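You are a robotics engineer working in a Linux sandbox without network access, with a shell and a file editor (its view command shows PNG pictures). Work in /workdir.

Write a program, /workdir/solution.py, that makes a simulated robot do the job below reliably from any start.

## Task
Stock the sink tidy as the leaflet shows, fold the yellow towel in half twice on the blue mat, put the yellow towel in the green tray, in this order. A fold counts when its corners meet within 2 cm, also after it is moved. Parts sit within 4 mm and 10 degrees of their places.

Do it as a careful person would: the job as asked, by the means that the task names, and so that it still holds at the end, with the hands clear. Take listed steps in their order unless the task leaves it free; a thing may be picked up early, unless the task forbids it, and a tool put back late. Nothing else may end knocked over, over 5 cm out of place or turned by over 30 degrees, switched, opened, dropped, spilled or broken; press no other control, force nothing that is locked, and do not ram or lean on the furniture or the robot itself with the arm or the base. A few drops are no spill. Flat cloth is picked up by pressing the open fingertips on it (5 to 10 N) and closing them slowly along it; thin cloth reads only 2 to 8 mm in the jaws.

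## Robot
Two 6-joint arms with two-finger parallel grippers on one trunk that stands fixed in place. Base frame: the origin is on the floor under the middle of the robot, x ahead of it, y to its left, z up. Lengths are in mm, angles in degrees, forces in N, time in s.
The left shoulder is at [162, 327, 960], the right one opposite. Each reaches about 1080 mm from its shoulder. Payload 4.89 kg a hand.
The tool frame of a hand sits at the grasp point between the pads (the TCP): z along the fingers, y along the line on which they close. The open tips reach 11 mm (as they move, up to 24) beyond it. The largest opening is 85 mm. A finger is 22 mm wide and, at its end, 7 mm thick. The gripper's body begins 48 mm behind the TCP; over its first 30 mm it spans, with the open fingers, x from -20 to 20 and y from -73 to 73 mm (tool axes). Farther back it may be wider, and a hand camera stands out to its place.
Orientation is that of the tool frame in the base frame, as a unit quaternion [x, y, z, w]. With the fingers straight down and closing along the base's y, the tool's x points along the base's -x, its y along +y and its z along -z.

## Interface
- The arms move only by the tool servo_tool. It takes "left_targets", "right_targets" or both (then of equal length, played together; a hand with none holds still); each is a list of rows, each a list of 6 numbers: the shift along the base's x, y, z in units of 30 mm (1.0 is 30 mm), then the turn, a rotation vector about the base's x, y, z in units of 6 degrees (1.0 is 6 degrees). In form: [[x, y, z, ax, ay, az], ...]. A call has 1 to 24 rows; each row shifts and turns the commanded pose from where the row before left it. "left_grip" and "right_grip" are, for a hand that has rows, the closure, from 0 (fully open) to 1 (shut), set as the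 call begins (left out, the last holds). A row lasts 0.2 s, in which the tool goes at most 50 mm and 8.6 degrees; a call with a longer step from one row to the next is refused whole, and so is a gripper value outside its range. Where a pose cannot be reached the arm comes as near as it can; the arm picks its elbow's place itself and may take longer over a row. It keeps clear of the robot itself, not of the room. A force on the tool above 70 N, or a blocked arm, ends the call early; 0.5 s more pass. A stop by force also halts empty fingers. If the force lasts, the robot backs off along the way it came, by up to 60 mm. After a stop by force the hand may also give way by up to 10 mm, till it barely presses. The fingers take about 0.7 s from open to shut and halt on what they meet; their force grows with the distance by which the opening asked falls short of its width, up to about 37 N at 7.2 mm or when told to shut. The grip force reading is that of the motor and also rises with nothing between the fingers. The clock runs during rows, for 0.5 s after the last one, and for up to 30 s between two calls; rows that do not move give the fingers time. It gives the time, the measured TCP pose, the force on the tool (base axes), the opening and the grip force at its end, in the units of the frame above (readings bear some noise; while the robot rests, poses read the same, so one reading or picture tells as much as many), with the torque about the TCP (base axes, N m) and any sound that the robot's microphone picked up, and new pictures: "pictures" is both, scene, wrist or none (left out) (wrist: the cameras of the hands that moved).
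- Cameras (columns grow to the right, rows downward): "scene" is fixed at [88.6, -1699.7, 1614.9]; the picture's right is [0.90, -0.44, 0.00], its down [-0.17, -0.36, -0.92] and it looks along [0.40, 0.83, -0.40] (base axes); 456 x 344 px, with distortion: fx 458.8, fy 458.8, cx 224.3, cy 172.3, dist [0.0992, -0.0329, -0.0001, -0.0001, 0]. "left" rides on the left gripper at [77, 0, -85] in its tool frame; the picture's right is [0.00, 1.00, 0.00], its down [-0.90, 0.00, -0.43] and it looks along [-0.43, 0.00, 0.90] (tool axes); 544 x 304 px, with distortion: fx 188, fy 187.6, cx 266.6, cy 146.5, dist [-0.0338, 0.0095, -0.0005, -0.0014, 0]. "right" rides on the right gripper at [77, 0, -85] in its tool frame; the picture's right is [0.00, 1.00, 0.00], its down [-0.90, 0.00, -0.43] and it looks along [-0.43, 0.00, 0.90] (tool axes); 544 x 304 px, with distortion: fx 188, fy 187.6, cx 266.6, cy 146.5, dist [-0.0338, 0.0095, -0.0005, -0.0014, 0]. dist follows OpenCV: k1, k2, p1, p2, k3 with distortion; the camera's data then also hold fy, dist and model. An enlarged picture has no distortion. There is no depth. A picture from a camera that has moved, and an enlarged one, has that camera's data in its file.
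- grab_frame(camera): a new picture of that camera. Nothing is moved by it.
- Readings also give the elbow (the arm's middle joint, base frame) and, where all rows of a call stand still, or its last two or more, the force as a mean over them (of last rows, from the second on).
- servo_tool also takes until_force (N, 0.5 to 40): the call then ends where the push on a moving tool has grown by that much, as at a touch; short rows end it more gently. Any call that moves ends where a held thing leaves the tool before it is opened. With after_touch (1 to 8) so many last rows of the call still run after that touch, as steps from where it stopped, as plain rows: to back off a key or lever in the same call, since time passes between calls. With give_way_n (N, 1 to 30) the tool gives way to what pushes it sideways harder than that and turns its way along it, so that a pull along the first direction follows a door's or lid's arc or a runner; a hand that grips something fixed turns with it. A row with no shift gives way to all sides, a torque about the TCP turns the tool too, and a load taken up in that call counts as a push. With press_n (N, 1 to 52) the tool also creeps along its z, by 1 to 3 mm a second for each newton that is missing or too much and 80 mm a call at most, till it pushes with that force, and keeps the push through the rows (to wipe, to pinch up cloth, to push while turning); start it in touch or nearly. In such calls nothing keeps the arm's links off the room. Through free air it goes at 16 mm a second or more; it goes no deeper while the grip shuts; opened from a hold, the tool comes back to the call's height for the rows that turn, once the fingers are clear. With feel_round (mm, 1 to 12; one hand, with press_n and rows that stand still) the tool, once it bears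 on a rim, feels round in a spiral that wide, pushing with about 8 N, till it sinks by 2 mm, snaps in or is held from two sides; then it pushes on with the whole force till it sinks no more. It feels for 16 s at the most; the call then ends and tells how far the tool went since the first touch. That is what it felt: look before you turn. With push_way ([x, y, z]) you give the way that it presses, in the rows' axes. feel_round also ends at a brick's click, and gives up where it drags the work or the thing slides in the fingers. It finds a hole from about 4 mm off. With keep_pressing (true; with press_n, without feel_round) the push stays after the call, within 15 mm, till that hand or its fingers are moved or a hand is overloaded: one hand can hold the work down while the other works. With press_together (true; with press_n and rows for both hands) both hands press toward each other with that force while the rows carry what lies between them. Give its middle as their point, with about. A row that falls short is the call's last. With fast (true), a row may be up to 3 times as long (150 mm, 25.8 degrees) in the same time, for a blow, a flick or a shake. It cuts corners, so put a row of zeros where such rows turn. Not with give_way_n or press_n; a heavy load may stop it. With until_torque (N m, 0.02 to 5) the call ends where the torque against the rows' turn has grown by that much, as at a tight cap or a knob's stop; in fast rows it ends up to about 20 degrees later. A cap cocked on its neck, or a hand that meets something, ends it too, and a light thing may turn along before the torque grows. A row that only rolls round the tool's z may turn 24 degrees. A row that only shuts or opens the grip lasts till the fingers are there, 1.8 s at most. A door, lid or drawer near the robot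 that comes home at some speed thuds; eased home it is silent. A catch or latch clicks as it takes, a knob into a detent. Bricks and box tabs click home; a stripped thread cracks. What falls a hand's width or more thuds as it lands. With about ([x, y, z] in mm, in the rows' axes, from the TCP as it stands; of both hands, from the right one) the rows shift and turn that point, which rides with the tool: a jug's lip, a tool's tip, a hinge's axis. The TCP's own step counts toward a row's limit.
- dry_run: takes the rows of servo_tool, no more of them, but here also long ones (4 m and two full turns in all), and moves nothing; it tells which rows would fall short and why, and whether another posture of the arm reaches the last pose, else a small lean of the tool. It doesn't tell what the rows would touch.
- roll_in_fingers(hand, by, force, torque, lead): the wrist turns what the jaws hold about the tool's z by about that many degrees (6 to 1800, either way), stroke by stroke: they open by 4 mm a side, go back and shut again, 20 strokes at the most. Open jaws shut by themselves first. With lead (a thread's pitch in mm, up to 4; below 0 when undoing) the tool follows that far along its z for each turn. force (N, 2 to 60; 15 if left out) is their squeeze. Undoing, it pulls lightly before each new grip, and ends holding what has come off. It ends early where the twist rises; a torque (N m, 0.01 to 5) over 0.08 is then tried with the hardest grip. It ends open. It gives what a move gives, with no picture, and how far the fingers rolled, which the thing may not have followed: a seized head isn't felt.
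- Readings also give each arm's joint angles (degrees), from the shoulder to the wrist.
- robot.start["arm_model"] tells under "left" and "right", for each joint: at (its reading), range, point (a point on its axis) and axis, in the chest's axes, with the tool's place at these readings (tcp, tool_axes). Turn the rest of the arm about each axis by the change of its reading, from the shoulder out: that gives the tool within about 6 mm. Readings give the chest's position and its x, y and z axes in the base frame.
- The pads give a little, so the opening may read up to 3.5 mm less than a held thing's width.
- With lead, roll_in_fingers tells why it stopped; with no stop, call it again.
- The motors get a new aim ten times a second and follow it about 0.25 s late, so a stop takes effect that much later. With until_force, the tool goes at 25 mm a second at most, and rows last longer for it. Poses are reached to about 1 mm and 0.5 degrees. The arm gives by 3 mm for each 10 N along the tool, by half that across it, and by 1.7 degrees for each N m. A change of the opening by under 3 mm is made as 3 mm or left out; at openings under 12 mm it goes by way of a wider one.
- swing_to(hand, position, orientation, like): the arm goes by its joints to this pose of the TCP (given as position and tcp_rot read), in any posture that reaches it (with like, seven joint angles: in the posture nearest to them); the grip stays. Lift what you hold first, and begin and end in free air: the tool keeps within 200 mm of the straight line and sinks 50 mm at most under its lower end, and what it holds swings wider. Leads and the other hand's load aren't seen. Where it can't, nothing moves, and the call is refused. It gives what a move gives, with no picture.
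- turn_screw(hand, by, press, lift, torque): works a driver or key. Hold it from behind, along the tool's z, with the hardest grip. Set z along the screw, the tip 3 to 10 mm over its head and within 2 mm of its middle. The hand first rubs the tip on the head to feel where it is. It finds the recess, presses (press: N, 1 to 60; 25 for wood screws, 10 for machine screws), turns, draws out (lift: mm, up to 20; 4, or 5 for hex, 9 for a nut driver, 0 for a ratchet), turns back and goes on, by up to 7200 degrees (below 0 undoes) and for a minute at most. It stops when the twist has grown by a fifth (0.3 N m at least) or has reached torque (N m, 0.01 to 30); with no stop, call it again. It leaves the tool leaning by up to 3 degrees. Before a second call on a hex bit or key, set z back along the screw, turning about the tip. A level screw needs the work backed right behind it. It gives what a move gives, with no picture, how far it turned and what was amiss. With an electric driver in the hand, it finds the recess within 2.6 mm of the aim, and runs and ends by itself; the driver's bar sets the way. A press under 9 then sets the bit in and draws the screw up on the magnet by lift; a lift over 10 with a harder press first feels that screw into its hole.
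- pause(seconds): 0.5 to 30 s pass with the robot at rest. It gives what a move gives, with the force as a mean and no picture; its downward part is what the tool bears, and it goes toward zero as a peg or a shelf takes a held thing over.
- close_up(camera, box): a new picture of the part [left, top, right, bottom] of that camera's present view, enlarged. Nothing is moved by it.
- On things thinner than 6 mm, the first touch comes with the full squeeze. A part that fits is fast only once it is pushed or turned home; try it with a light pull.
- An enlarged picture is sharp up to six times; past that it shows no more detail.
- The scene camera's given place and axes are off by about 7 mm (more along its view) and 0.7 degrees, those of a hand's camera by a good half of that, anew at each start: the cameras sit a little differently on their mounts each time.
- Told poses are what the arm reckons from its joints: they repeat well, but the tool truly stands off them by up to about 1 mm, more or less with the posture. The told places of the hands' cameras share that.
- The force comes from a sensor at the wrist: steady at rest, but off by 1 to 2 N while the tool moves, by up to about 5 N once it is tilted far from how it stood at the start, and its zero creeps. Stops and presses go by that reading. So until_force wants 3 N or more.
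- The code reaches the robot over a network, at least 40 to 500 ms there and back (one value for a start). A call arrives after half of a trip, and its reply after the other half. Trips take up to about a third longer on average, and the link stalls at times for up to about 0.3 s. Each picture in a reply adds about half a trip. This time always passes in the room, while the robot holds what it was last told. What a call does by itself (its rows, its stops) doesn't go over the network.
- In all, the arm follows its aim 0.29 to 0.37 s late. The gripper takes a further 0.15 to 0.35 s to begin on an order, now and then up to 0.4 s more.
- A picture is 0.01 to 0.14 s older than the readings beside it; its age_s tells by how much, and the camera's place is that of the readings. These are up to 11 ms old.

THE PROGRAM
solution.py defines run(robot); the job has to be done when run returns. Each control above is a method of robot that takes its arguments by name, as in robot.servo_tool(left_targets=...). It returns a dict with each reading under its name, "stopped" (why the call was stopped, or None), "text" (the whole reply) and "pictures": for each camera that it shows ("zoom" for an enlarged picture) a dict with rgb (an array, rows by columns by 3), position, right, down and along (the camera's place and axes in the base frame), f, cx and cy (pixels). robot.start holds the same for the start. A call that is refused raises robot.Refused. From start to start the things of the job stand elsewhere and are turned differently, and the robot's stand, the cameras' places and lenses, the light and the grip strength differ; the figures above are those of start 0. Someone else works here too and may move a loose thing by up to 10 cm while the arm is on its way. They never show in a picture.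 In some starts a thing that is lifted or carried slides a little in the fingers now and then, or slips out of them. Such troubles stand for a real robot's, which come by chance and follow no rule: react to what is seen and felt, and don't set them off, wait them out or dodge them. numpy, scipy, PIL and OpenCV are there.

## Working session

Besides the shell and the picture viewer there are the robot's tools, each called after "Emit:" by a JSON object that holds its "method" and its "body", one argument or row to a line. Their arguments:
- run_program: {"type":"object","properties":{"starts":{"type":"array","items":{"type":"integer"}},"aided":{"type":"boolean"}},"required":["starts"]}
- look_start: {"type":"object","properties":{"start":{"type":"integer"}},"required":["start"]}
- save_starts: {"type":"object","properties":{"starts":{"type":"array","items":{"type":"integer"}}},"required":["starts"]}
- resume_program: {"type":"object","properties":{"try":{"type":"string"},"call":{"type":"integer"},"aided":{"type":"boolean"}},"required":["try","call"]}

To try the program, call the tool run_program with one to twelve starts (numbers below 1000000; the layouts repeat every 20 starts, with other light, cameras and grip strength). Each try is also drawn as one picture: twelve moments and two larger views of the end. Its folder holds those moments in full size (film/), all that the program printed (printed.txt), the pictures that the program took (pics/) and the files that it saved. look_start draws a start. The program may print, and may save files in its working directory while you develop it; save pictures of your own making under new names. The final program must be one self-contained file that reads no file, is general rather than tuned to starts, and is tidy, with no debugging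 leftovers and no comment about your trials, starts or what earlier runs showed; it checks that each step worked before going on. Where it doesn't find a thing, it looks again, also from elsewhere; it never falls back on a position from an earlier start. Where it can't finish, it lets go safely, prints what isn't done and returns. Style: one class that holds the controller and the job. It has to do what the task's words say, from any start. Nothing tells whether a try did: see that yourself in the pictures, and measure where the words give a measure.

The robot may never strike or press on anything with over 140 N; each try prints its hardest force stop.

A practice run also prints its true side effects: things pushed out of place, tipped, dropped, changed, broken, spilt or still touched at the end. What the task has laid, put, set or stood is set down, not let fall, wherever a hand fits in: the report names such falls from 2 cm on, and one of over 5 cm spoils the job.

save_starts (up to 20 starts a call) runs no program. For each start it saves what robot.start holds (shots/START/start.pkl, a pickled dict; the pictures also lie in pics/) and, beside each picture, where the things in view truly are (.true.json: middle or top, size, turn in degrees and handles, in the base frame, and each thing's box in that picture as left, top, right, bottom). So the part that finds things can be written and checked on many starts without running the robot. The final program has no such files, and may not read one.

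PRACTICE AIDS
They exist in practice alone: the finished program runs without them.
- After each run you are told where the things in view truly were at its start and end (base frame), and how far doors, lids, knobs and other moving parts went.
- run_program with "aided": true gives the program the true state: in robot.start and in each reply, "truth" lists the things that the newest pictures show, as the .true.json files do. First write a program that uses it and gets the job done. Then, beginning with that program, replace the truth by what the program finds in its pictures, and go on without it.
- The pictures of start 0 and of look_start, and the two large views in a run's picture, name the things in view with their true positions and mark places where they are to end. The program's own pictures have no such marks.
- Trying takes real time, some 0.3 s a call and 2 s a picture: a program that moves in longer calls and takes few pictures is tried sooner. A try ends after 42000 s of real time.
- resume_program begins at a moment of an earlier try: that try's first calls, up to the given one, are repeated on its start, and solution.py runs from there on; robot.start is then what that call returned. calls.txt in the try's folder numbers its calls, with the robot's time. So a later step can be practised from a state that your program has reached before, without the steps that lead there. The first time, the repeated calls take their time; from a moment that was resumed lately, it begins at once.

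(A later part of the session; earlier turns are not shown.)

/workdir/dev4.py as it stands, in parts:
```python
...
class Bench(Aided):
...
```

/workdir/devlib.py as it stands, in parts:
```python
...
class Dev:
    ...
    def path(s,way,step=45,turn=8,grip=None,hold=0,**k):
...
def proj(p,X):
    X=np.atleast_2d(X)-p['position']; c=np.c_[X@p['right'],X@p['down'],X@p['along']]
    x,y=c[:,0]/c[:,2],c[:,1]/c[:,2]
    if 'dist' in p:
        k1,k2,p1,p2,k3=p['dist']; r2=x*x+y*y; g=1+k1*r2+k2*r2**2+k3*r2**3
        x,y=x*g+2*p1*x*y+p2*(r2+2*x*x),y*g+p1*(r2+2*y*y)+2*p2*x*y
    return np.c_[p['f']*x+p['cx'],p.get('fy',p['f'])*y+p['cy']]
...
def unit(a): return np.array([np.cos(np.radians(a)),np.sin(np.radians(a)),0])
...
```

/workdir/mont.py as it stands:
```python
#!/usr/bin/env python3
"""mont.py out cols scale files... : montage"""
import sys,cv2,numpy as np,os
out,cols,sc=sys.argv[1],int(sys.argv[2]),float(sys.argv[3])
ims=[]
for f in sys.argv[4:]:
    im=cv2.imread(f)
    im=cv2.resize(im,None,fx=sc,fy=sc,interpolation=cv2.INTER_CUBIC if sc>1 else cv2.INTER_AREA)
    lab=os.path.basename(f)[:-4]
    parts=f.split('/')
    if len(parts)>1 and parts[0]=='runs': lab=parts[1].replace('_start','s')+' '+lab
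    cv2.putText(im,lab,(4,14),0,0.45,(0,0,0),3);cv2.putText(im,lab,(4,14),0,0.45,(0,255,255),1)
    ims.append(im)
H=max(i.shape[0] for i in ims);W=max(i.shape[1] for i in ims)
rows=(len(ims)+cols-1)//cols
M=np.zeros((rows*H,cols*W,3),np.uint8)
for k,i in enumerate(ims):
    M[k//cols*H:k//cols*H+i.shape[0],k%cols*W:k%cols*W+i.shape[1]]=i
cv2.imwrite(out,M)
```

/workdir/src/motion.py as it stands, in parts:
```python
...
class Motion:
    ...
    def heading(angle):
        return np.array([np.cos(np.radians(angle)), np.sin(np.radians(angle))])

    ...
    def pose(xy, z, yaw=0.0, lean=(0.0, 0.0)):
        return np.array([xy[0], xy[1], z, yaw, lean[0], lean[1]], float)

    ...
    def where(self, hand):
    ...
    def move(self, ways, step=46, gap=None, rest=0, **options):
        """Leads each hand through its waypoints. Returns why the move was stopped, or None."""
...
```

View /workdir/tmp/m.png

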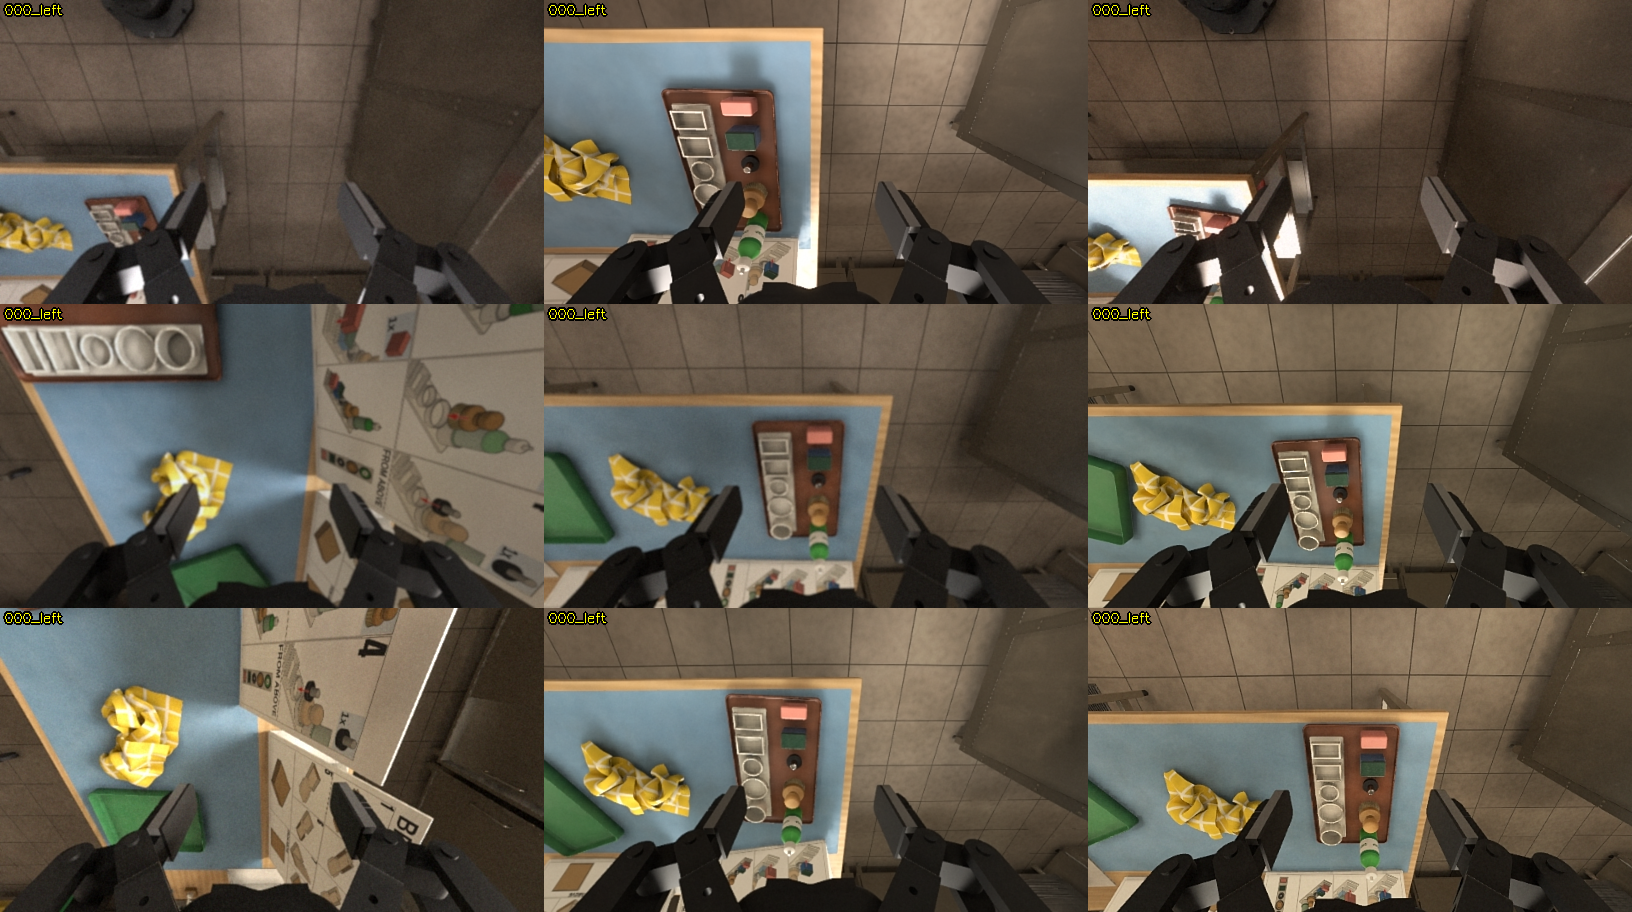

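```bash
cd /workdir; python -c "
import pickle,numpy as np
L=pickle.load(open('tmp/layouts.pkl','rb'))
I=lambda a:np.round(a).astype(int).tolist()
for n in range(20):
    l=L[n]; s=pickle.load(open(f'shots/{n}/start.pkl','rb'))
    t=l['white sink tidy']; c=np.array(t['centre'][:2]); a=np.radians(t['yaw']); R=np.array([[np.cos(a),np.sin(a)],[-np.sin(a),np.cos(a)]])
    print(n,'mat',I(l['blue mat']['top'][:2]) if 'blue mat' in l else '-','tidy',I(c),t['yaw'],'gr',I(l['linen tray']['top'][:2]),l['linen tray']['yaw'],'tw',I(l['yellow towel']['centre'][:2]),'bot',I(l['small dish soap bottle']['centre'][:2]),I(s['left_position']),I(s['right_position']),round(s['pictures']['left']['f']),s['pictures']['left']['rgb'].shape[:2], I(s['pictures']['left']['position']-s['left_position']))
"; sed -n 1,60p runs/022_start3/calls.txt | cut -c1-150 | head -5
```

```text
0 mat [860, -165] tidy [868, 110] -85.0 gr [834, -457] -68.0 tw [837, -178] bot [986, 213] [402, 597, 1090] [554, -232, 1075] 188 (304, 544) [-77, 0, 84]
1 mat [860, -165] tidy [856, 110] -91.0 gr [806, -458] -75.0 tw [837, -177] bot [984, 200] [724, 320, 986] [660, -371, 1089] 188 (304, 544) [-77, -1, 84]
2 mat - tidy [844, 131] -101.0 gr [798, -419] -96.0 tw [837, -177] bot [986, 198] [408, 601, 1021] [665, -294, 1058] 188 (304, 544) [-77, 0, 84]
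3 mat [715, 10] tidy [442, -69] 0.0 gr [1021, 18] 26.0 tw [728, -13] bot [350, 58] [536, 164, 982] [633, -255, 1009] 188 (304, 544) [-77, 1, 84]
4 mat - tidy [815, 54] -89.0 gr [854, -522] -90.0 tw [837, -228] bot [940, 148] [619, 124, 1031] [625, -282, 984] 188 (304, 544) [-78, 0, 84]
5 mat - tidy [838, 20] -87.0 gr [819, -536] -114.0 tw [837, -277] bot [960, 118] [597, 147, 1029] [543, -382, 1046] 188 (304, 544) [-77, 0, 84]
6 mat [715, 10] tidy [424, 12] 9.0 gr [966, -46] -3.0 tw [728, -13] bot [313, 123] [653, 266, 1048] [698, -354, 1010] 188 (304, 544) [-77, 1, 84]
7 mat - tidy [795, 109] -93.0 gr [922, -434] -69.0 tw [837, -177] bot [927, 195] [658, 239, 1039] [608, -367, 1086] 188 (304, 544) [-78, -1, 84]
8 mat - tidy [788, 99] -90.0 gr [801, -553] -67.0 tw [837, -177] bot [915, 190] [593, 160, 1019] [668, -335, 1036] 188 (304, 544) [-77, 0, 84]
9 mat - tidy [825, 176] -85.0 gr [814, -485] -88.0 tw [837, -128] bot [942, 280] [646, 321, 1040] [533, -174, 1039] 188 (304, 544) [-77, 0, 84]
10 mat [860, -215] tidy [835, 69] -86.0 gr [768, -581] -95.0 tw [837, -227] bot [956, 170] [407, 575, 1136] [691, -319, 1059] 188 (304, 544) [-77, -1, 84]
11 mat - tidy [829, 105] -84.0 gr [792, -416] -105.0 tw [837, -178] bot [946, 209] [594, 246, 1015] [684, -353, 992] 188 (304, 544) [-78, -1, 84]
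12 mat - tidy [805, 155] -85.0 gr [903, -399] -106.0 tw [837, -128] bot [923, 258] [402, 614, 1002] [674, -263, 1028] 188 (304, 544) [-77, -1, 84]
13 mat - tidy [800, 115] -92.0 gr [801, -421] -111.0 tw [837, -178] bot [931, 202] [694, 259, 1024] [651, -395, 996] 188 (304, 544) [-78, 1, 84]
14 mat - tidy [871, 230] -77.0 gr [859, -405] -85.0 tw [837, -78] bot [974, 349] [637, 252, 1059] [640, -153, 1041] 188 (304, 544) [-76, 0, 84]
15 mat - tidy [804, 208] -97.0 gr [882, -304] -114.0 tw [837, -77] bot [941, 284] [579, 261, 1023] [513, -226, 1084] 188 (304, 544) [-76, 0, 84]
16 mat - tidy [842, 25] -79.0 gr [815, -530] -87.0 tw [837, -277] bot [950, 138] [540, 149, 1019] [674, -372, 1084] 188 (304, 544) [-77, 1, 84]
17 mat - tidy [820, 161] -84.0 gr [872, -385] -85.0 tw [837, -128] bot [937, 265] [646, 356, 1021] [594, -232, 1012] 188 (304, 544) [-77, -1, 84]
18 mat [715, 10] tidy [431, -6] 3.0 gr [1025, 1] -13.0 tw [728, -13] bot [332, 116] [633, 272, 1067] [559, -273, 1079] 188 (304, 544) [-76, 0, 84]
19 mat - tidy [811, 200] -92.0 gr [846, -406] -83.0 tw [837, -78] bot [941, 287] [643, 309, 1032] [711, -264, 985] 188 (304, 544) [-78, 0, 84]
1 0.3 s grab_frame
2 3.9 s servo_tool
3 7.6 s servo_tool
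4 9.0 s servo_tool
5 10.8 s servo_tool
```

```bash
cd /workdir
cat > solution.py <<'E'
import sys; sys.path.insert(0,'/workdir')
from dev4 import *
def run(robot):
    s=Bench(robot); s.C=None
    def pic(cam,name,box=None):
        r=robot.grab_frame(camera=cam) if box is None else robot.close_up(camera=cam,box=box); p=r['pictures'][cam if box is None else 'zoom']
        cv2.imwrite(name+'.png',p['rgb'][:,:,::-1]); pickle.dump({'pic':p,'state':{k:v for k,v in s.state.items() if k not in('pictures','arm_model')},'truth':r.get('truth')},open(name+'.pkl','wb'))
    S=lambda l:{h:[s.pose((600,y),1130,0,(l,0))] for h,y in (('left',200),('right',-300))}
    s.move({h:[np.r_[s.where(h)[:2],1120,s.where(h)[3:]]]+S(-8)[h] for h in HANDS},gap=85,rest=1)
    for h in HANDS: pic(h,'sv0'+h[0])
    s.move(S(18),rest=1)
    for h in HANDS: pic(h,'sv1'+h[0])
    t=s.L['white sink tidy']; c=np.array(t['centre'][:2]); yaw=t['yaw']+90; a=s.heading(yaw); b=s.heading(yaw+90)
    h='right' if s.short else 'left'; o=OTHER[h]
    mid=np.array([700,-150.]) if s.short else s.spot+[80,-60]
    s.move({o:[s.pose((500,500*SIDE[o]),1100,0)]})
    s.move({h:[s.pose(c+b*46+a*20,TABLE+230,yaw,-a*12)]},rest=1); pic(h,'top'); pic(h,'topz',[150,0,394,200])
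    s.move({h:[s.pose(c+b*46+a*40,TABLE+160,yaw,a*0)]},rest=1); pic(h,'nearz',[130,20,414,230])
    s.move({h:[s.pose(c+b*92-a*0,TABLE+160,yaw,a*20)]},rest=1); pic(h,'partz',[180,20,364,200])
    s.move({h:[s.pose(c-b*130,TABLE+200,yaw+80 if s.short==0 else yaw+60,(0,0))]},rest=1)
    s.move({h:[s.pose(c-b*110,TABLE+110,yaw+90,b*30)]},rest=1); pic(h,'sidez',[100,20,444,220])
    s.move({h:[s.pose(c-b*130,TABLE+250,yaw+45)]})
    s.move({h:[s.pose(c-b*100,TABLE+250,0),s.pose((500,500*SIDE[h]),1100,0)]})
    for h in HANDS:
        s.move({h:[s.pose(mid,1000,0),s.pose(mid,TABLE+90,0,(-10,0))]},gap=85,rest=1); pic(h,'open'+h[0],[160,150,384,280])
        s.move({h:[s.pose(mid,TABLE+90,0,(-10,0))]},gap=0,rest=5); pic(h,'shut'+h[0],[220,130,320,220])
        s.move({h:[s.pose(mid,1000,0),s.pose((500,500*SIDE[h]),1100,0)]},gap=85)
E
```

```text
(no output)
```

Emit:
{"method": "run_program", "body": {
  "starts": [0,1,2,3,5,6,10,14],
  "aided": true
}}

```text
start 0: the program ran to its end; ended at 32 s after 29 calls; force stops 0; side effects: none; picture: runs/023_start0/film.png
truly, at the start (base frame, mm): white sink tidy middle [868.0, 110.0, 762.0], turned -85.0 degrees; small dish soap bottle middle [986.0, 213.0, 808.0], turned -85.0 degrees; wooden palm brush middle [908.0, 206.0, 775.0], turned 95.0 degrees; black sink stopper middle [835.0, 200.0, 760.0], turned 95.0 degrees; blue scouring block middle [773.0, 194.0, 765.0], turned -85.0 degrees; pink soap bar middle [718.0, 189.0, 764.0], turned -85.0 degrees; yellow towel middle [837.0, -178.0, 760.0], its own corners [[784.0, -105.0, 743.0], [948.0, -95.0, 742.0], [913.0, -183.0, 767.0], [741.0, -262.0, 741.0]], 25% lying open; blue mat top [860.0, -165.0, 740.0], turned -90.0 degrees; linen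 tray top [834.0, -457.0, 744.0], turned -68.0 degrees
truly, at the end (base frame, mm): white sink tidy middle [868.0, 110.0, 762.0], turned -85.0 degrees; small dish soap bottle middle [986.0, 213.0, 808.0], turned -85.0 degrees; wooden palm brush middle [908.0, 206.0, 775.0], turned 95.0 degrees; black sink stopper middle [835.0, 200.0, 760.0], turned 95.0 degrees; blue scouring block middle [773.0, 194.0, 765.0], turned -85.0 degrees; pink soap bar middle [718.0, 189.0, 764.0], turned -85.0 degrees; yellow towel middle [837.0, -178.0, 760.0], its own corners [[784.0, -105.0, 743.0], [948.0, -95.0, 742.0], [913.0, -183.0, 767.0], [741.0, -262.0, 741.0]], 25% lying open; linen tray top [834.0, -457.0, 744.0], turned -68.0 degrees; green tray middle [834.0, -457.0, 754.0], turned -68.0 degrees; small brown tray middle [862.0, 160.0, 746.0], turned -85.0 degrees; sink tidy leaflet middle [1151.0, 69.0, 873.0], turned -89.0 degrees

start 1: the program ran to its end; ended at 43 s after 29 calls; force stops 0; side effects: none; picture: runs/023_start1/film.png
truly, at the start (base frame, mm): white sink tidy middle [856.0, 110.0, 762.0], turned -91.0 degrees; small dish soap bottle middle [984.0, 200.0, 808.0], turned -91.0 degrees; wooden palm brush middle [906.0, 201.0, 775.0], turned 89.0 degrees; black sink stopper middle [832.0, 202.0, 760.0], turned 89.0 degrees; blue scouring block middle [770.0, 204.0, 765.0], turned -91.0 degrees; pink soap bar middle [715.0, 205.0, 764.0], turned -91.0 degrees; yellow towel middle [837.0, -177.0, 760.0], its own corners [[784.0, -105.0, 743.0], [948.0, -94.0, 742.0], [913.0, -183.0, 767.0], [742.0, -261.0, 741.0]], 25% lying open; blue mat top [860.0, -165.0, 740.0], turned -90.0 degrees; linen tray top [806.0, -458.0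, 744.0], turned -75.0 degrees; small brown tray middle [856.0, 160.0, 746.0], turned -91.0 degrees; green tray middle [806.0, -458.0, 754.0], turned -75.0 degrees
truly, at the end (base frame, mm): white sink tidy middle [856.0, 110.0, 762.0], turned -91.0 degrees; small dish soap bottle middle [984.0, 200.0, 808.0], turned -91.0 degrees; wooden palm brush middle [906.0, 201.0, 775.0], turned 89.0 degrees; black sink stopper middle [832.0, 202.0, 760.0], turned 89.0 degrees; blue scouring block middle [770.0, 204.0, 765.0], turned -91.0 degrees; pink soap bar middle [715.0, 205.0, 764.0], turned -91.0 degrees; yellow towel middle [837.0, -177.0, 760.0], its own corners [[784.0, -105.0, 743.0], [948.0, -94.0, 742.0], [913.0, -183.0, 767.0], [742.0, -261.0, 741.0]], 25% lying open; linen tray top [806.0, -458.0, 744.0], turned -75.0 degrees; green tray middle [806.0, -458.0, 754.0], turned -75.0 degrees; small brown tray middle [856.0, 160.0, 746.0], turned -91.0 degrees

start 2: the program ran to its end; ended at 49 s after 29 calls; force stops 0; side effects: none; picture: runs/023_start2/film.png
truly, at the start (base frame, mm): white sink tidy middle [844.0, 131.0, 762.0], turned -101.0 degrees; small dish soap bottle middle [986.0, 198.0, 808.0], turned -101.0 degrees; wooden palm brush middle [910.0, 212.0, 775.0], turned 79.0 degrees; black sink stopper middle [837.0, 226.0, 760.0], turned 79.0 degrees; blue scouring block middle [776.0, 238.0, 765.0], turned -101.0 degrees; pink soap bar middle [722.0, 248.0, 764.0], turned -101.0 degrees; yellow towel middle [837.0, -177.0, 760.0], its own corners [[784.0, -105.0, 743.0], [948.0, -94.0, 742.0], [913.0, -183.0, 767.0], [742.0, -261.0, 741.0]], 25% lying open; linen tray top [798.0, -419.0, 744.0], turned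 -96.0 degrees; green tray middle [798.0, -419.0, 754.0], turned -96.0 degrees
truly, at the end (base frame, mm): white sink tidy middle [844.0, 131.0, 762.0], turned -101.0 degrees; small dish soap bottle middle [986.0, 198.0, 808.0], turned -101.0 degrees; wooden palm brush middle [910.0, 212.0, 775.0], turned 79.0 degrees; black sink stopper middle [837.0, 226.0, 760.0], turned 79.0 degrees; blue scouring block middle [776.0, 238.0, 765.0], turned -101.0 degrees; pink soap bar middle [722.0, 248.0, 764.0], turned -101.0 degrees; yellow towel middle [837.0, -177.0, 760.0], its own corners [[784.0, -105.0, 743.0], [948.0, -94.0, 742.0], [913.0, -183.0, 767.0], [742.0, -261.0, 741.0]], 25% lying open; linen tray top [798.0, -419.0, 744.0], turned -96.0 degrees; green tray middle [798.0, -419.0, 754.0], turned -96.0 degrees; small brown tray middle [853.0, 180.0, 746.0], turned -101.0 degrees
truly, parts that move: brown pizza box left back ear turns from 90 (shut) to 0 (open) degrees: 0 at the start, 0 to 0 on the way, 0 at the end; brown pizza box left lid wing turns from 90 (shut) to 0 (open) degrees: 0 at the start, 0 to 0 on the way, 0 at the end; brown pizza box left side turns from 90 (shut) to 0 (open) degrees: 0 at the start, 0 to 0 on the way, 0 at the end

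start 3: the program ran to its end; ended at 61 s after 30 calls; force stops 0; side effects: none; picture: runs/023_start3/film.png
truly, at the start (base frame, mm): white sink tidy middle [442.0, -69.0, 762.0], turned 0.0 degrees; small dish soap bottle middle [350.0, 58.0, 808.0], turned 0.0 degrees; wooden palm brush middle [350.0, -20.0, 775.0], turned 180.0 degrees; black sink stopper middle [350.0, -94.0, 760.0], turned 180.0 degrees; blue scouring block middle [350.0, -156.0, 765.0], turned 0.0 degrees; pink soap bar middle [350.0, -211.0, 764.0], turned 0.0 degrees; yellow towel middle [728.0, -13.0, 760.0], its own corners [[655.0, -66.0, 743.0], [645.0, 98.0, 742.0], [733.0, 63.0, 767.0], [812.0, -109.0, 741.0]], 25% lying open; blue mat top [715.0, 10.0, 740.0], turned 0.0 degrees; linen tray top [1021.0, 18.0, 744.0], turned 26.0 degrees; sink tidy leaflet middle [452.0, 335.0, 873.0], turned 8.0 degrees; small brown tray middle [392.0, -70.0, 746.0], turned 0.0 degrees
truly, at the end (base frame, mm): white sink tidy middle [442.0, -69.0, 762.0], turned 0.0 degrees; small dish soap bottle middle [350.0, 58.0, 808.0], turned 0.0 degrees; wooden palm brush middle [350.0, -20.0, 775.0], turned 180.0 degrees; black sink stopper middle [350.0, -94.0, 760.0], turned 180.0 degrees; blue scouring block middle [350.0, -156.0, 765.0], turned 0.0 degrees; pink soap bar middle [350.0, -211.0, 764.0], turned 0.0 degrees; yellow towel middle [728.0, -13.0, 760.0], its own corners [[655.0, -66.0, 743.0], [645.0, 98.0, 742.0], [733.0, 63.0, 767.0], [812.0, -109.0, 741.0]], 25% lying open; blue mat top [715.0, 10.0, 740.0], turned 0.0 degrees; linen tray top [1021.0, 18.0, 744.0], turned 26.0 degrees; sink tidy leaflet middle [452.0, 335.0, 873.0], turned 8.0 degrees

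start 5: the program ran to its end; ended at 35 s after 30 calls; force stops 0; side effects: none; picture: runs/023_start5/film.png
truly, at the start (base frame, mm): white sink tidy middle [838.0, 20.0, 762.0], turned -87.0 degrees; small dish soap bottle middle [960.0, 118.0, 808.0], turned -87.0 degrees; wooden palm brush middle [882.0, 114.0, 775.0], turned 93.0 degrees; black sink stopper middle [808.0, 110.0, 760.0], turned 93.0 degrees; blue scouring block middle [747.0, 107.0, 765.0], turned -87.0 degrees; pink soap bar middle [692.0, 104.0, 764.0], turned -87.0 degrees; yellow towel middle [837.0, -277.0, 760.0], its own corners [[784.0, -205.0, 743.0], [948.0, -194.0, 742.0], [913.0, -283.0, 767.0], [742.0, -361.0, 741.0]], 25% lying open; linen tray top [819.0, -536.0, 744.0], turned -114.0 degrees; small brown tray middle [835.0, 70.0, 746.0], turned -87.0 degrees; green tray middle [819.0, -536.0, 754.0], turned -114.0 degrees
truly, at the end (base frame, mm): white sink tidy middle [838.0, 20.0, 762.0], turned -87.0 degrees; small dish soap bottle middle [960.0, 118.0, 808.0], turned -87.0 degrees; wooden palm brush middle [882.0, 114.0, 775.0], turned 93.0 degrees; black sink stopper middle [808.0, 110.0, 760.0], turned 93.0 degrees; blue scouring block middle [747.0, 107.0, 765.0], turned -87.0 degrees; pink soap bar middle [692.0, 104.0, 764.0], turned -87.0 degrees; yellow towel middle [837.0, -277.0, 760.0], its own corners [[784.0, -205.0, 743.0], [948.0, -194.0, 742.0], [913.0, -283.0, 767.0], [742.0, -361.0, 741.0]], 25% lying open; linen tray top [819.0, -536.0, 744.0], turned -114.0 degrees

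start 6: the program ran to its end; ended at 50 s after 30 calls; force stops 0; side effects: none; picture: runs/023_start6/film.png
truly, at the start (base frame, mm): white sink tidy middle [424.0, 12.0, 762.0], turned 9.0 degrees; small dish soap bottle middle [313.0, 123.0, 808.0], turned 9.0 degrees; wooden palm brush middle [325.0, 46.0, 775.0], turned -171.0 degrees; black sink stopper middle [337.0, -27.0, 760.0], turned -171.0 degrees; blue scouring block middle [347.0, -88.0, 765.0], turned 9.0 degrees; pink soap bar middle [355.0, -142.0, 764.0], turned 9.0 degrees; yellow towel middle [728.0, -13.0, 760.0], its own corners [[655.0, -66.0, 743.0], [645.0, 98.0, 742.0], [733.0, 63.0, 767.0], [812.0, -109.0, 741.0]], 25% lying open; blue mat top [715.0, 10.0, 740.0], turned 0.0 degrees; linen tray top [966.0, -46.0, 744.0], turned -3.0 degrees; sink tidy leaflet middle [457.0, 329.0, 873.0], turned -5.0 degrees; pizza box leaflet middle [920.0, 368.0, 873.0], turned 0.0 degrees
truly, at the end (base frame, mm): white sink tidy middle [424.0, 12.0, 762.0], turned 9.0 degrees; small dish soap bottle middle [313.0, 123.0, 808.0], turned 9.0 degrees; wooden palm brush middle [325.0, 46.0, 775.0], turned -171.0 degrees; black sink stopper middle [337.0, -27.0, 760.0], turned -171.0 degrees; blue scouring block middle [347.0, -88.0, 765.0], turned 9.0 degrees; pink soap bar middle [355.0, -142.0, 764.0], turned 9.0 degrees; yellow towel middle [728.0, -13.0, 760.0], its own corners [[655.0, -66.0, 743.0], [645.0, 98.0, 742.0], [733.0, 63.0, 767.0], [812.0, -109.0, 741.0]], 25% lying open; blue mat top [715.0, 10.0, 740.0], turned 0.0 degrees; linen tray top [966.0, -46.0, 744.0], turned -3.0 degrees; sink tidy leaflet middle [457.0, 329.0, 873.0], turned -5.0 degrees

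start 10: the program ran to its end; ended at 45 s after 29 calls; force stops 0; side effects: none; picture: runs/023_start10/film.png
truly, at the start (base frame, mm): white sink tidy middle [835.0, 69.0, 762.0], turned -86.0 degrees; small dish soap bottle middle [956.0, 170.0, 808.0], turned -86.0 degrees; wooden palm brush middle [878.0, 164.0, 775.0], turned 94.0 degrees; black sink stopper middle [804.0, 160.0, 760.0], turned 94.0 degrees; blue scouring block middle [742.0, 155.0, 765.0], turned -86.0 degrees; pink soap bar middle [687.0, 152.0, 764.0], turned -86.0 degrees; yellow towel middle [837.0, -227.0, 760.0], its own corners [[784.0, -155.0, 743.0], [948.0, -144.0, 742.0], [913.0, -233.0, 767.0], [742.0, -311.0, 741.0]], 25% lying open; blue mat top [860.0, -215.0, 740.0], turned -90.0 degrees; linen tray top [768.0, -581.0, 744.0], turned -95.0 degrees; green tray middle [768.0, -581.0, 754.0], turned -95.0 degrees
truly, at the end (base frame, mm): white sink tidy middle [835.0, 69.0, 762.0], turned -86.0 degrees; small dish soap bottle middle [956.0, 170.0, 808.0], turned -86.0 degrees; wooden palm brush middle [878.0, 164.0, 775.0], turned 94.0 degrees; black sink stopper middle [804.0, 160.0, 760.0], turned 94.0 degrees; blue scouring block middle [742.0, 155.0, 765.0], turned -86.0 degrees; pink soap bar middle [687.0, 152.0, 764.0], turned -86.0 degrees; yellow towel middle [837.0, -227.0, 760.0], its own corners [[784.0, -155.0, 743.0], [948.0, -144.0, 742.0], [913.0, -233.0, 767.0], [742.0, -311.0, 741.0]], 25% lying open; linen tray top [768.0, -581.0, 744.0], turned -95.0 degrees; small brown tray middle [831.0, 119.0, 746.0], turned -86.0 degrees; sink tidy leaflet middle [1177.0, 28.0, 873.0], turned -86.0 degrees

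start 14: the program ran to its end; ended at 41 s after 29 calls; force stops 0; side effects: none; picture: runs/023_start14/film.png
truly, at the start (base frame, mm): white sink tidy middle [871.0, 230.0, 762.0], turned -77.0 degrees; small dish soap bottle middle [974.0, 349.0, 808.0], turned -77.0 degrees; wooden palm brush middle [898.0, 331.0, 775.0], turned 103.0 degrees; black sink stopper middle [826.0, 314.0, 760.0], turned 103.0 degrees; blue scouring block middle [765.0, 299.0, 765.0], turned -77.0 degrees; pink soap bar middle [712.0, 287.0, 764.0], turned -77.0 degrees; yellow towel middle [837.0, -78.0, 760.0], its own corners [[784.0, -5.0, 743.0], [948.0, 5.0, 742.0], [913.0, -83.0, 767.0], [741.0, -162.0, 741.0]], 25% lying open; linen tray top [859.0, -405.0, 744.0], turned -85.0 degrees; small brown tray middle [859.0, 278.0, 746.0], turned -77.0 degrees; green tray middle [859.0, -405.0, 754.0], turned -85.0 degrees
truly, at the end (base frame, mm): white sink tidy middle [871.0, 230.0, 762.0], turned -77.0 degrees; small dish soap bottle middle [974.0, 349.0, 808.0], turned -77.0 degrees; wooden palm brush middle [898.0, 331.0, 775.0], turned 103.0 degrees; black sink stopper middle [826.0, 314.0, 760.0], turned 103.0 degrees; blue scouring block middle [765.0, 299.0, 765.0], turned -77.0 degrees; pink soap bar middle [712.0, 287.0, 764.0], turned -77.0 degrees; yellow towel middle [837.0, -78.0, 760.0], its own corners [[784.0, -5.0, 743.0], [948.0, 5.0, 742.0], [913.0, -83.0, 767.0], [741.0, -162.0, 741.0]], 25% lying open; linen tray top [859.0, -405.0, 744.0], turned -85.0 degrees; steel spring middle [685.0, -645.0, 748.0], turned 90.0 degrees
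```

```bash
cd /workdir; ls runs/023_start0; python -c "
import cv2
for n in ('sv0l','top','topz','nearz','partz','sidez','openl','shutl'): print(n,cv2.imread(f'runs/023_start0/{n}.png').shape)
"; python mont.py tmp/m.png 2 1 runs/023_start0/{topz,nearz,partz,sidez}.png
```

```text
calls.txt
film
film.png
log.txt
nearz.pkl
nearz.png
openl.pkl
openl.png
openr.pkl
openr.png
partz.pkl
partz.png
pics
printed.txt
shutl.pkl
shutl.png
shutr.pkl
shutr.png
sidez.pkl
sidez.png
solution.py
sv0l.pkl
sv0l.png
sv0r.pkl
sv0r.png
sv1l.pkl
sv1l.png
sv1r.pkl
sv1r.png
top.pkl
top.png
topz.pkl
topz.png
sv0l (304, 544, 3)
top (304, 544, 3)
topz (307, 544, 3)
nearz (307, 544, 3)
partz (307, 544, 3)
sidez (307, 544, 3)
openl (307, 544, 3)
shutl (307, 544, 3)
```

View /workdir/tmp/m.png

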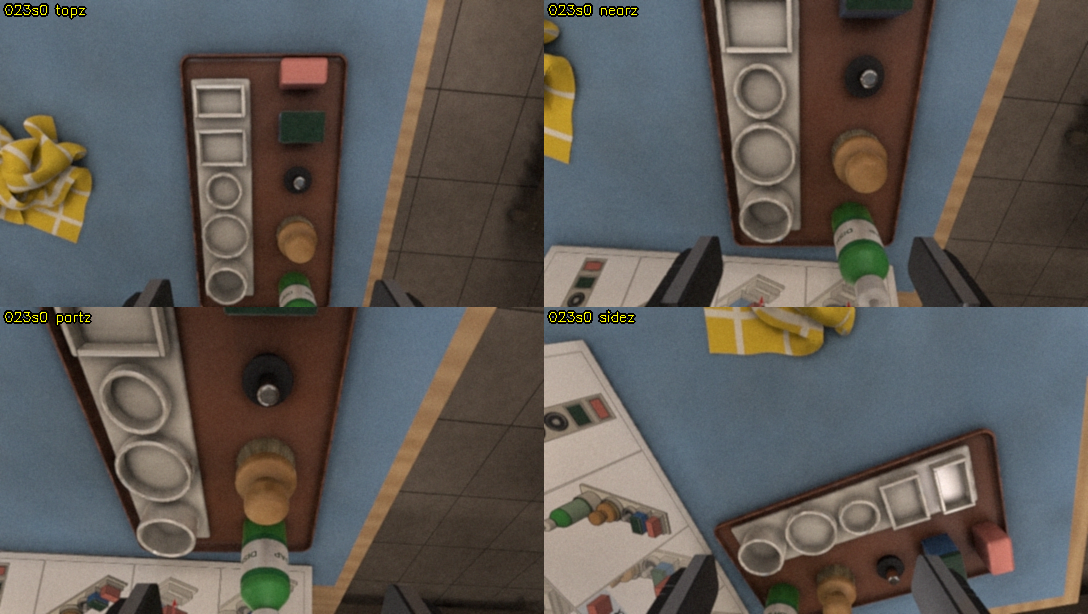

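```bash
cd /workdir; python mont.py tmp/m.png 2 1.7 runs/023_start14/{partz,sidez}.png runs/023_start3/{partz,sidez}.png;  python mont.py tmp/m2.png 4 0.8 runs/023_start{0,2,3,10}/{openl,shutl,openr,shutr}.png
```

```text
(no output)
```

View /workdir/tmp/m.png

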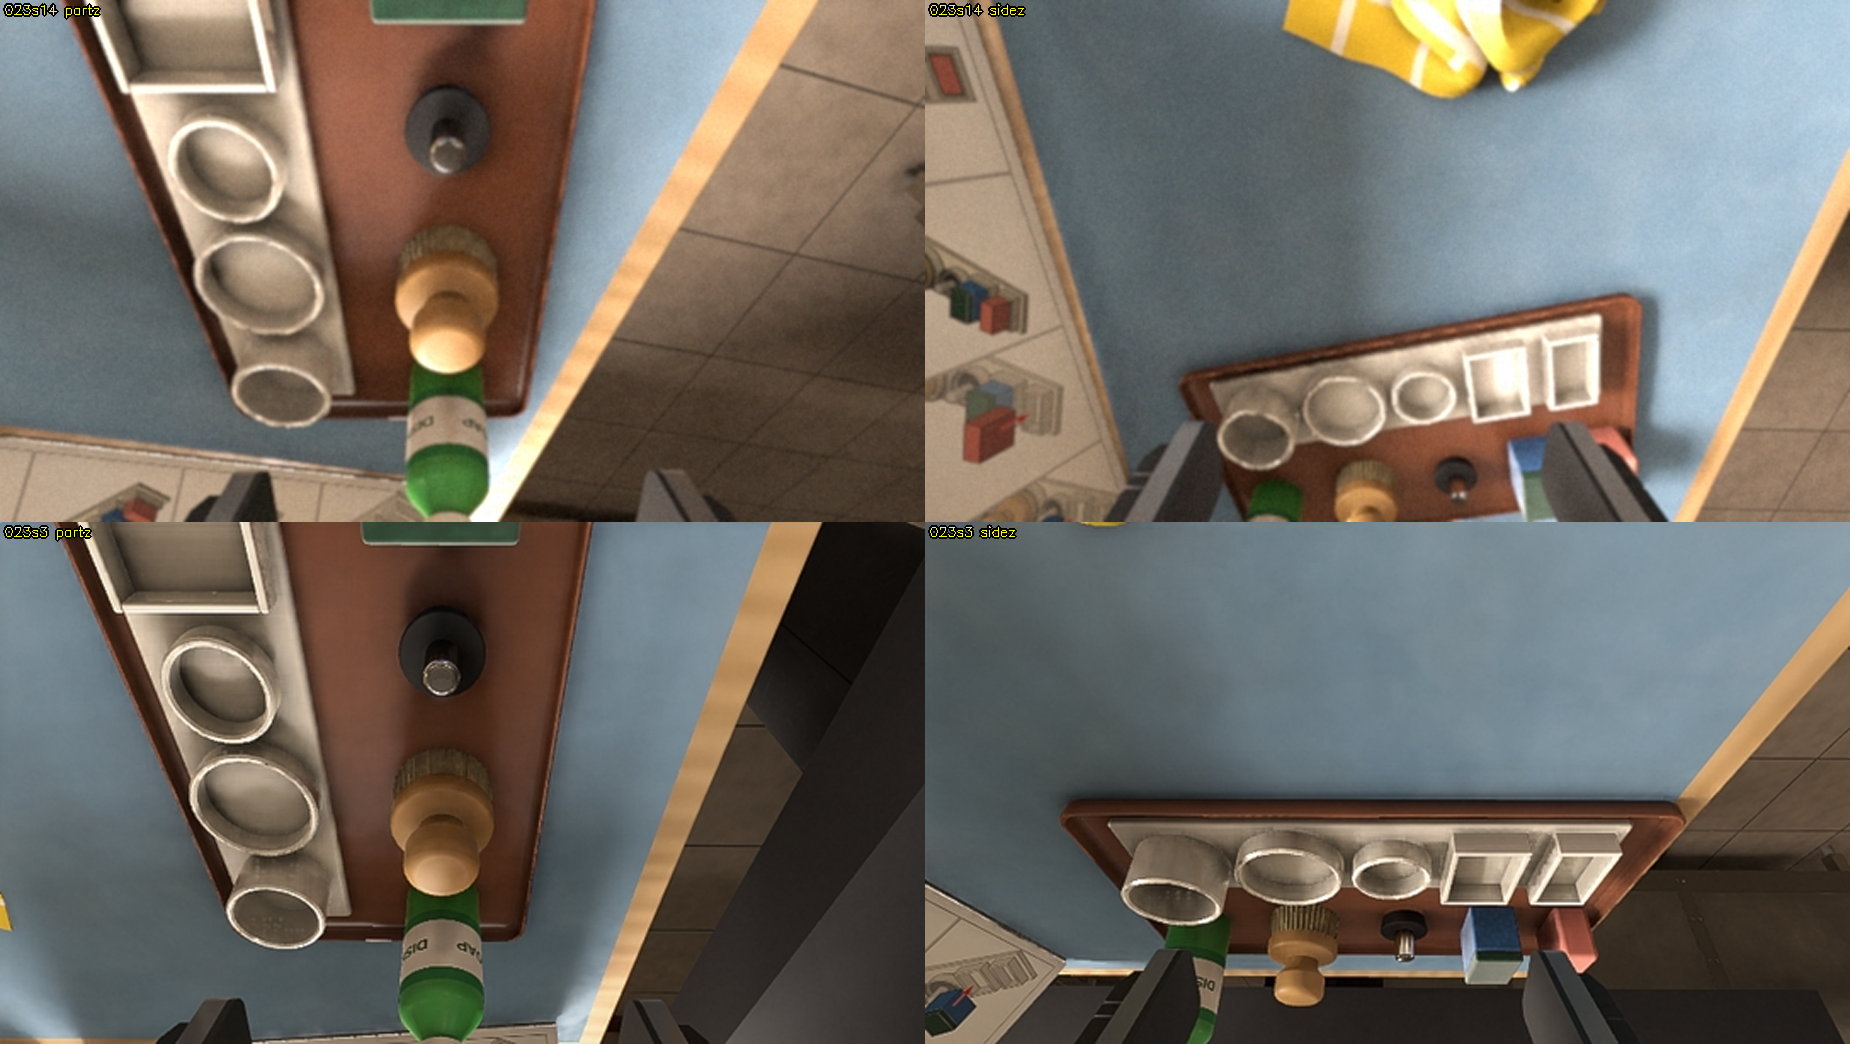

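View /workdir/tmp/m2.png

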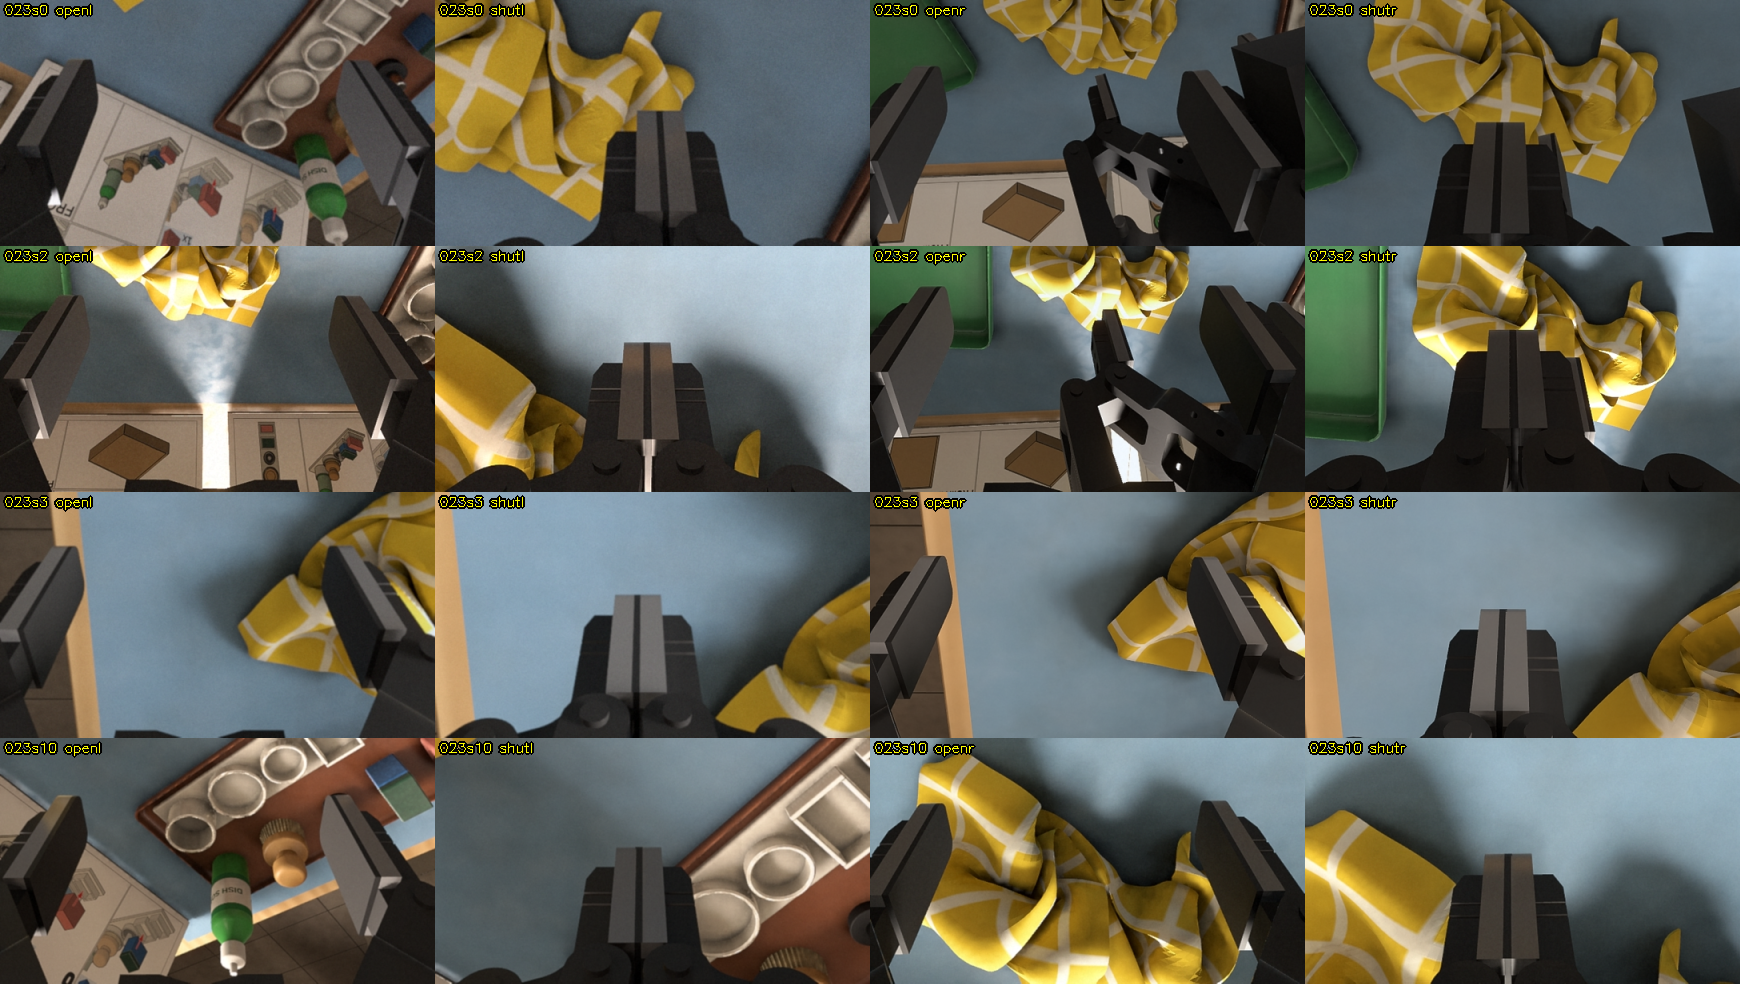

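```bash
cd /workdir; cat runs/023_start0/log.txt; cat runs/023_start10/log.txt | tail -9; python - <<'E'
import pickle
for n in ('sidez','openl','shutl'):
    s=pickle.load(open(f'runs/023_start0/{n}.pkl','rb'))['state']; print(n,s['left_joint angles'],s['text'][:600])
E
```

```text
  mv t 3.4 {'l': [600, 200, 1130, 0, -8, 0], 'r': [600, -300, 1130, 0, -8, 0]} [('l', [348, 143]), ('r', [338, 165])] apart 355 err [1, 1] gap [85.3, 85.3] 
  mv t 5.5 {'l': [600, 200, 1130, 0, 18, 0], 'r': [600, -300, 1130, 0, 18, 0]} [('l', [347, 143]), ('r', [386, 164])] apart 385 err [1, 0] gap [85.3, 85.3] 
  mv t 7.6 {'r': [500, -500, 1100, 0, 0, 0]} [('r', [374, 284])] apart 386 err [1] gap [85.3, 85.3] 
  mv t 10.1 {'l': [884, 158, 970, 5, -12, -1]} [('l', [126, -42])] apart 411 err [38] gap [85.3, 85.3] 
  mv t 12.1 {'l': [904, 159, 900, 5, 0, 0]} [('l', [64, 1])] apart 447 err [1] gap [85.3, 85.3] 
  mv t 13.8 {'l': [860, 202, 900, 5, 20, 2]} [('l', [64, 16])] apart 445 err [0] gap [85.3, 85.3] 
  mv t 16.7 {'l': [879, -20, 940, 85, 0, 0]} [('l', [98, -39])] apart 402 err [40] gap [85.3, 85.3] 
  mv t 17.7 {'l': [878, 0, 850, 95, -3, 30]} [('l', [91, -87])] apart 363 err [83] gap [85.3, 85.3] 
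  mv t 19.1 {'l': [879, -20, 990, 50, 0, 0]} [('l', [125, -55])] apart 401 err [69] gap [85.3, 85.3] 
  mv t 20.5 {'l': [500, 500, 1100, 0, 0, 0]} [('l', [127, -40])] apart 407 err [629] gap [85.3, 85.3] 
  mv t 22.1 {'l': [716, -194, 830, 0, -10, 0]} [('l', [130, -29])] apart 247 err [197] gap [85.3, 85.3] 
  mv t 23.7 {'l': [716, -194, 830, 0, -10, 0]} [('l', [144, -20])] apart 312 err [118] gap [0.0, 85.3] 
  mv t 25.5 {'l': [500, 500, 1100, 0, 0, 0]} [('l', [176, -29])] apart 248 err [705] gap [85.3, 85.3] 
  mv t 28.3 {'r': [716, -194, 830, 0, -10, 0]} [('r', [144, 161])] apart -35 err [179] gap [85.3, 82.7] 
  mv t 30.1 {'r': [716, -194, 830, 0, -10, 0]} [('r', [144, 162])] apart -14 err [172] gap [85.3, 0.0] 
  mv t 32.0 {'r': [500, -500, 1100, 0, 0, 0]} [('r', [276, 161])] apart -30 err [379] gap [85.3, 80.1] 
  mv t 24.1 {'l': [843, -41, 850, 94, -2, 30]} [('l', [91, -81])] apart 340 err [82] gap [85.2, 85.2] 
  mv t 26.0 {'l': [844, -61, 990, 49, 0, 0]} [('l', [131, -45])] apart 381 err [63] gap [85.2, 85.2] 
  mv t 27.5 {'l': [500, 500, 1100, 0, 0, 0]} [('l', [134, -29])] apart 389 err [649] gap [85.2, 85.2] 
  mv t 29.0 {'l': [716, -232, 830, 0, -10, 0]} [('l', [138, -54])] apart 215 err [238] gap [85.2, 85.2] 
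  mv t 31.8 {'l': [716, -232, 830, 0, -10, 0]} [('l', [144, -46])] apart 290 err [204] gap [0.0, 85.2] 
  mv t 34.4 {'l': [500, 500, 1100, 0, 0, 0]} [('l', [148, -54])] apart 215 err [683] gap [85.2, 85.2] 
  mv t 38.1 {'r': [716, -232, 830, 0, -10, 0]} [('r', [144, 171])] apart -4 err [0] gap [85.2, 85.2] 
  mv t 41.0 {'r': [716, -232, 830, 0, -10, 0]} [('r', [144, 183])] apart 21 err [1] gap [85.2, 0.0] 
  mv t 45.3 {'r': [500, -500, 1100, 0, 0, 0]} [('r', [144, 171])] apart -4 err [1] gap [85.2, 84.8] 
sidez [18.2, 71.9, 0.0, 3.6, 78.9, 91.8, 89.6] t: 17.7
left_position: [873.6, 19.9, 954.3]
left_tcp_rot: [-0.583, 0.811, -0.015, 0.03]
left_ft_force: [0.2, 0.2, 0.2]
left_wrist_torque: [-0.05, 0.04, 0.0]
left_finger_gap: 85.3
left_grasp_force: 0.2
left_joint angles: [18.2, 71.9, 0.0, 3.6, 78.9, 91.8, 89.6]
left_elbow: [442.1, 286.8, 1091.9]
left hand out of reach, approached as far as the arm can: row 1 (row 1: joint 3 at its end (1 is at the shoulder); short by 16.0 mm and 7.0 degrees)
right_position: [499.8, -499.8, 1123.7]
right_tcp_rot: [0.002, 1.0, -0.001, 0.002]
right_ft_force: [-0.5, 0.0, 0.2]
right_wrist_torque: [-0.01, -0.07, 0.0]
openl [25.7, 70.3, 0.0, 1.4, 73.8, 91.2, 59.8] t: 22.1
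left_position: [798.3, -78.1, 989.3]
left_tcp_rot: [-0.294, 0.956, -0.005, 0.021]
left_ft_force: [-0.2, -0.1, -0.1]
left_wrist_torque: [0.01, 0.0, 0.0]
left_finger_gap: 85.3
left_grasp_force: 0.1
left_joint angles: [25.7, 70.3, 0.0, 1.4, 73.8, 91.2, 59.8]
left_elbow: [417.8, 240.2, 1104.0]
left hand out of reach, approached as far as the arm can: row 4 (row 4: joint 3 at its end (1 is at the shoulder); short by 12.0 mm and 3.0 degrees)
right_position: [499.7, -500.1, 1123.5]
right_tcp_rot: [0.002, 1.0, -0.001, 0.002]
right_ft_force: [-0.4, -0.3, -0.5]
right_wrist_torque: [0.05, -0.07, 
shutl [28.7, 71.7, 0.0, 5.7, 75.6, 89.0, 48.9] t: 23.7
left_position: [764.8, -122.8, 935.0]
left_tcp_rot: [-0.176, 0.984, 0.002, -0.017]
left_ft_force: [-0.4, -0.3, -0.3]
left_wrist_torque: [0.05, -0.05, -0.01]
left_finger_gap: 0.0
left_grasp_force: 28.3
left_joint angles: [28.7, 71.7, 0.0, 5.7, 75.6, 89.0, 48.9]
left_elbow: [411.1, 219.9, 1094.1]
left hand out of reach, approached as far as the arm can: row 3 (row 3: joint 3 at its end (1 is at the shoulder); short by 39.0 mm and 7.0 degrees)
right_position: [499.6, -500.2, 1123.6]
right_tcp_rot: [0.002, 1.0, -0.001, 0.002]
right_ft_force: [0.0, -0.5, -0.5]
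right_wrist_torque: [0.06, -0.
```

```bash
cd /workdir; cat > tmp/geo.py <<'E'
import sys; sys.path.insert(0,'/workdir')
from devlib import *
L=pickle.load(open('tmp/layouts.pkl','rb'))
def orth(p,c,yaw,z,s=0.25,hu=160,hv=50):
    a=unit(yaw)[:2]; b=unit(yaw+90)[:2]
    j,i=np.meshgrid(np.arange(-hu,hu,s),np.arange(-hv,hv,s))
    X=np.c_[c+j.ravel()[:,None]*a-i.ravel()[:,None]*b,np.full(j.size,z)]
    u=proj(p,X).astype(np.float32).reshape(*j.shape,2)
    im=cv2.remap(p['rgb'][:,:,::-1],u[...,0],u[...,1],cv2.INTER_CUBIC)
    for x in range(-hu,hu,10): cv2.line(im,(int((x+hu)/s),0),(int((x+hu)/s),14 if x%50==0 else 6),(0,255,255),1)
    for y in range(-hv,hv,10): cv2.line(im,(0,int((y+hv)/s)),(14 if y%50==0 else 6,int((y+hv)/s)),(0,255,255),1)
    return im
if __name__=='__main__':
    n=3; t=L[n]['white sink tidy']; c=np.array(t['centre'][:2])
    ims=[orth(pickle.load(open(f'runs/023_start{n}/{k}.pkl','rb'))['pic'],c,t['yaw']+90,z) for k,z in (('topz',762),('nearz',762),('sidez',762),('sidez',748))]
    cv2.imwrite('tmp/m.png',np.vstack(ims))
E
python tmp/geo.py
```

```text
(no output)
```

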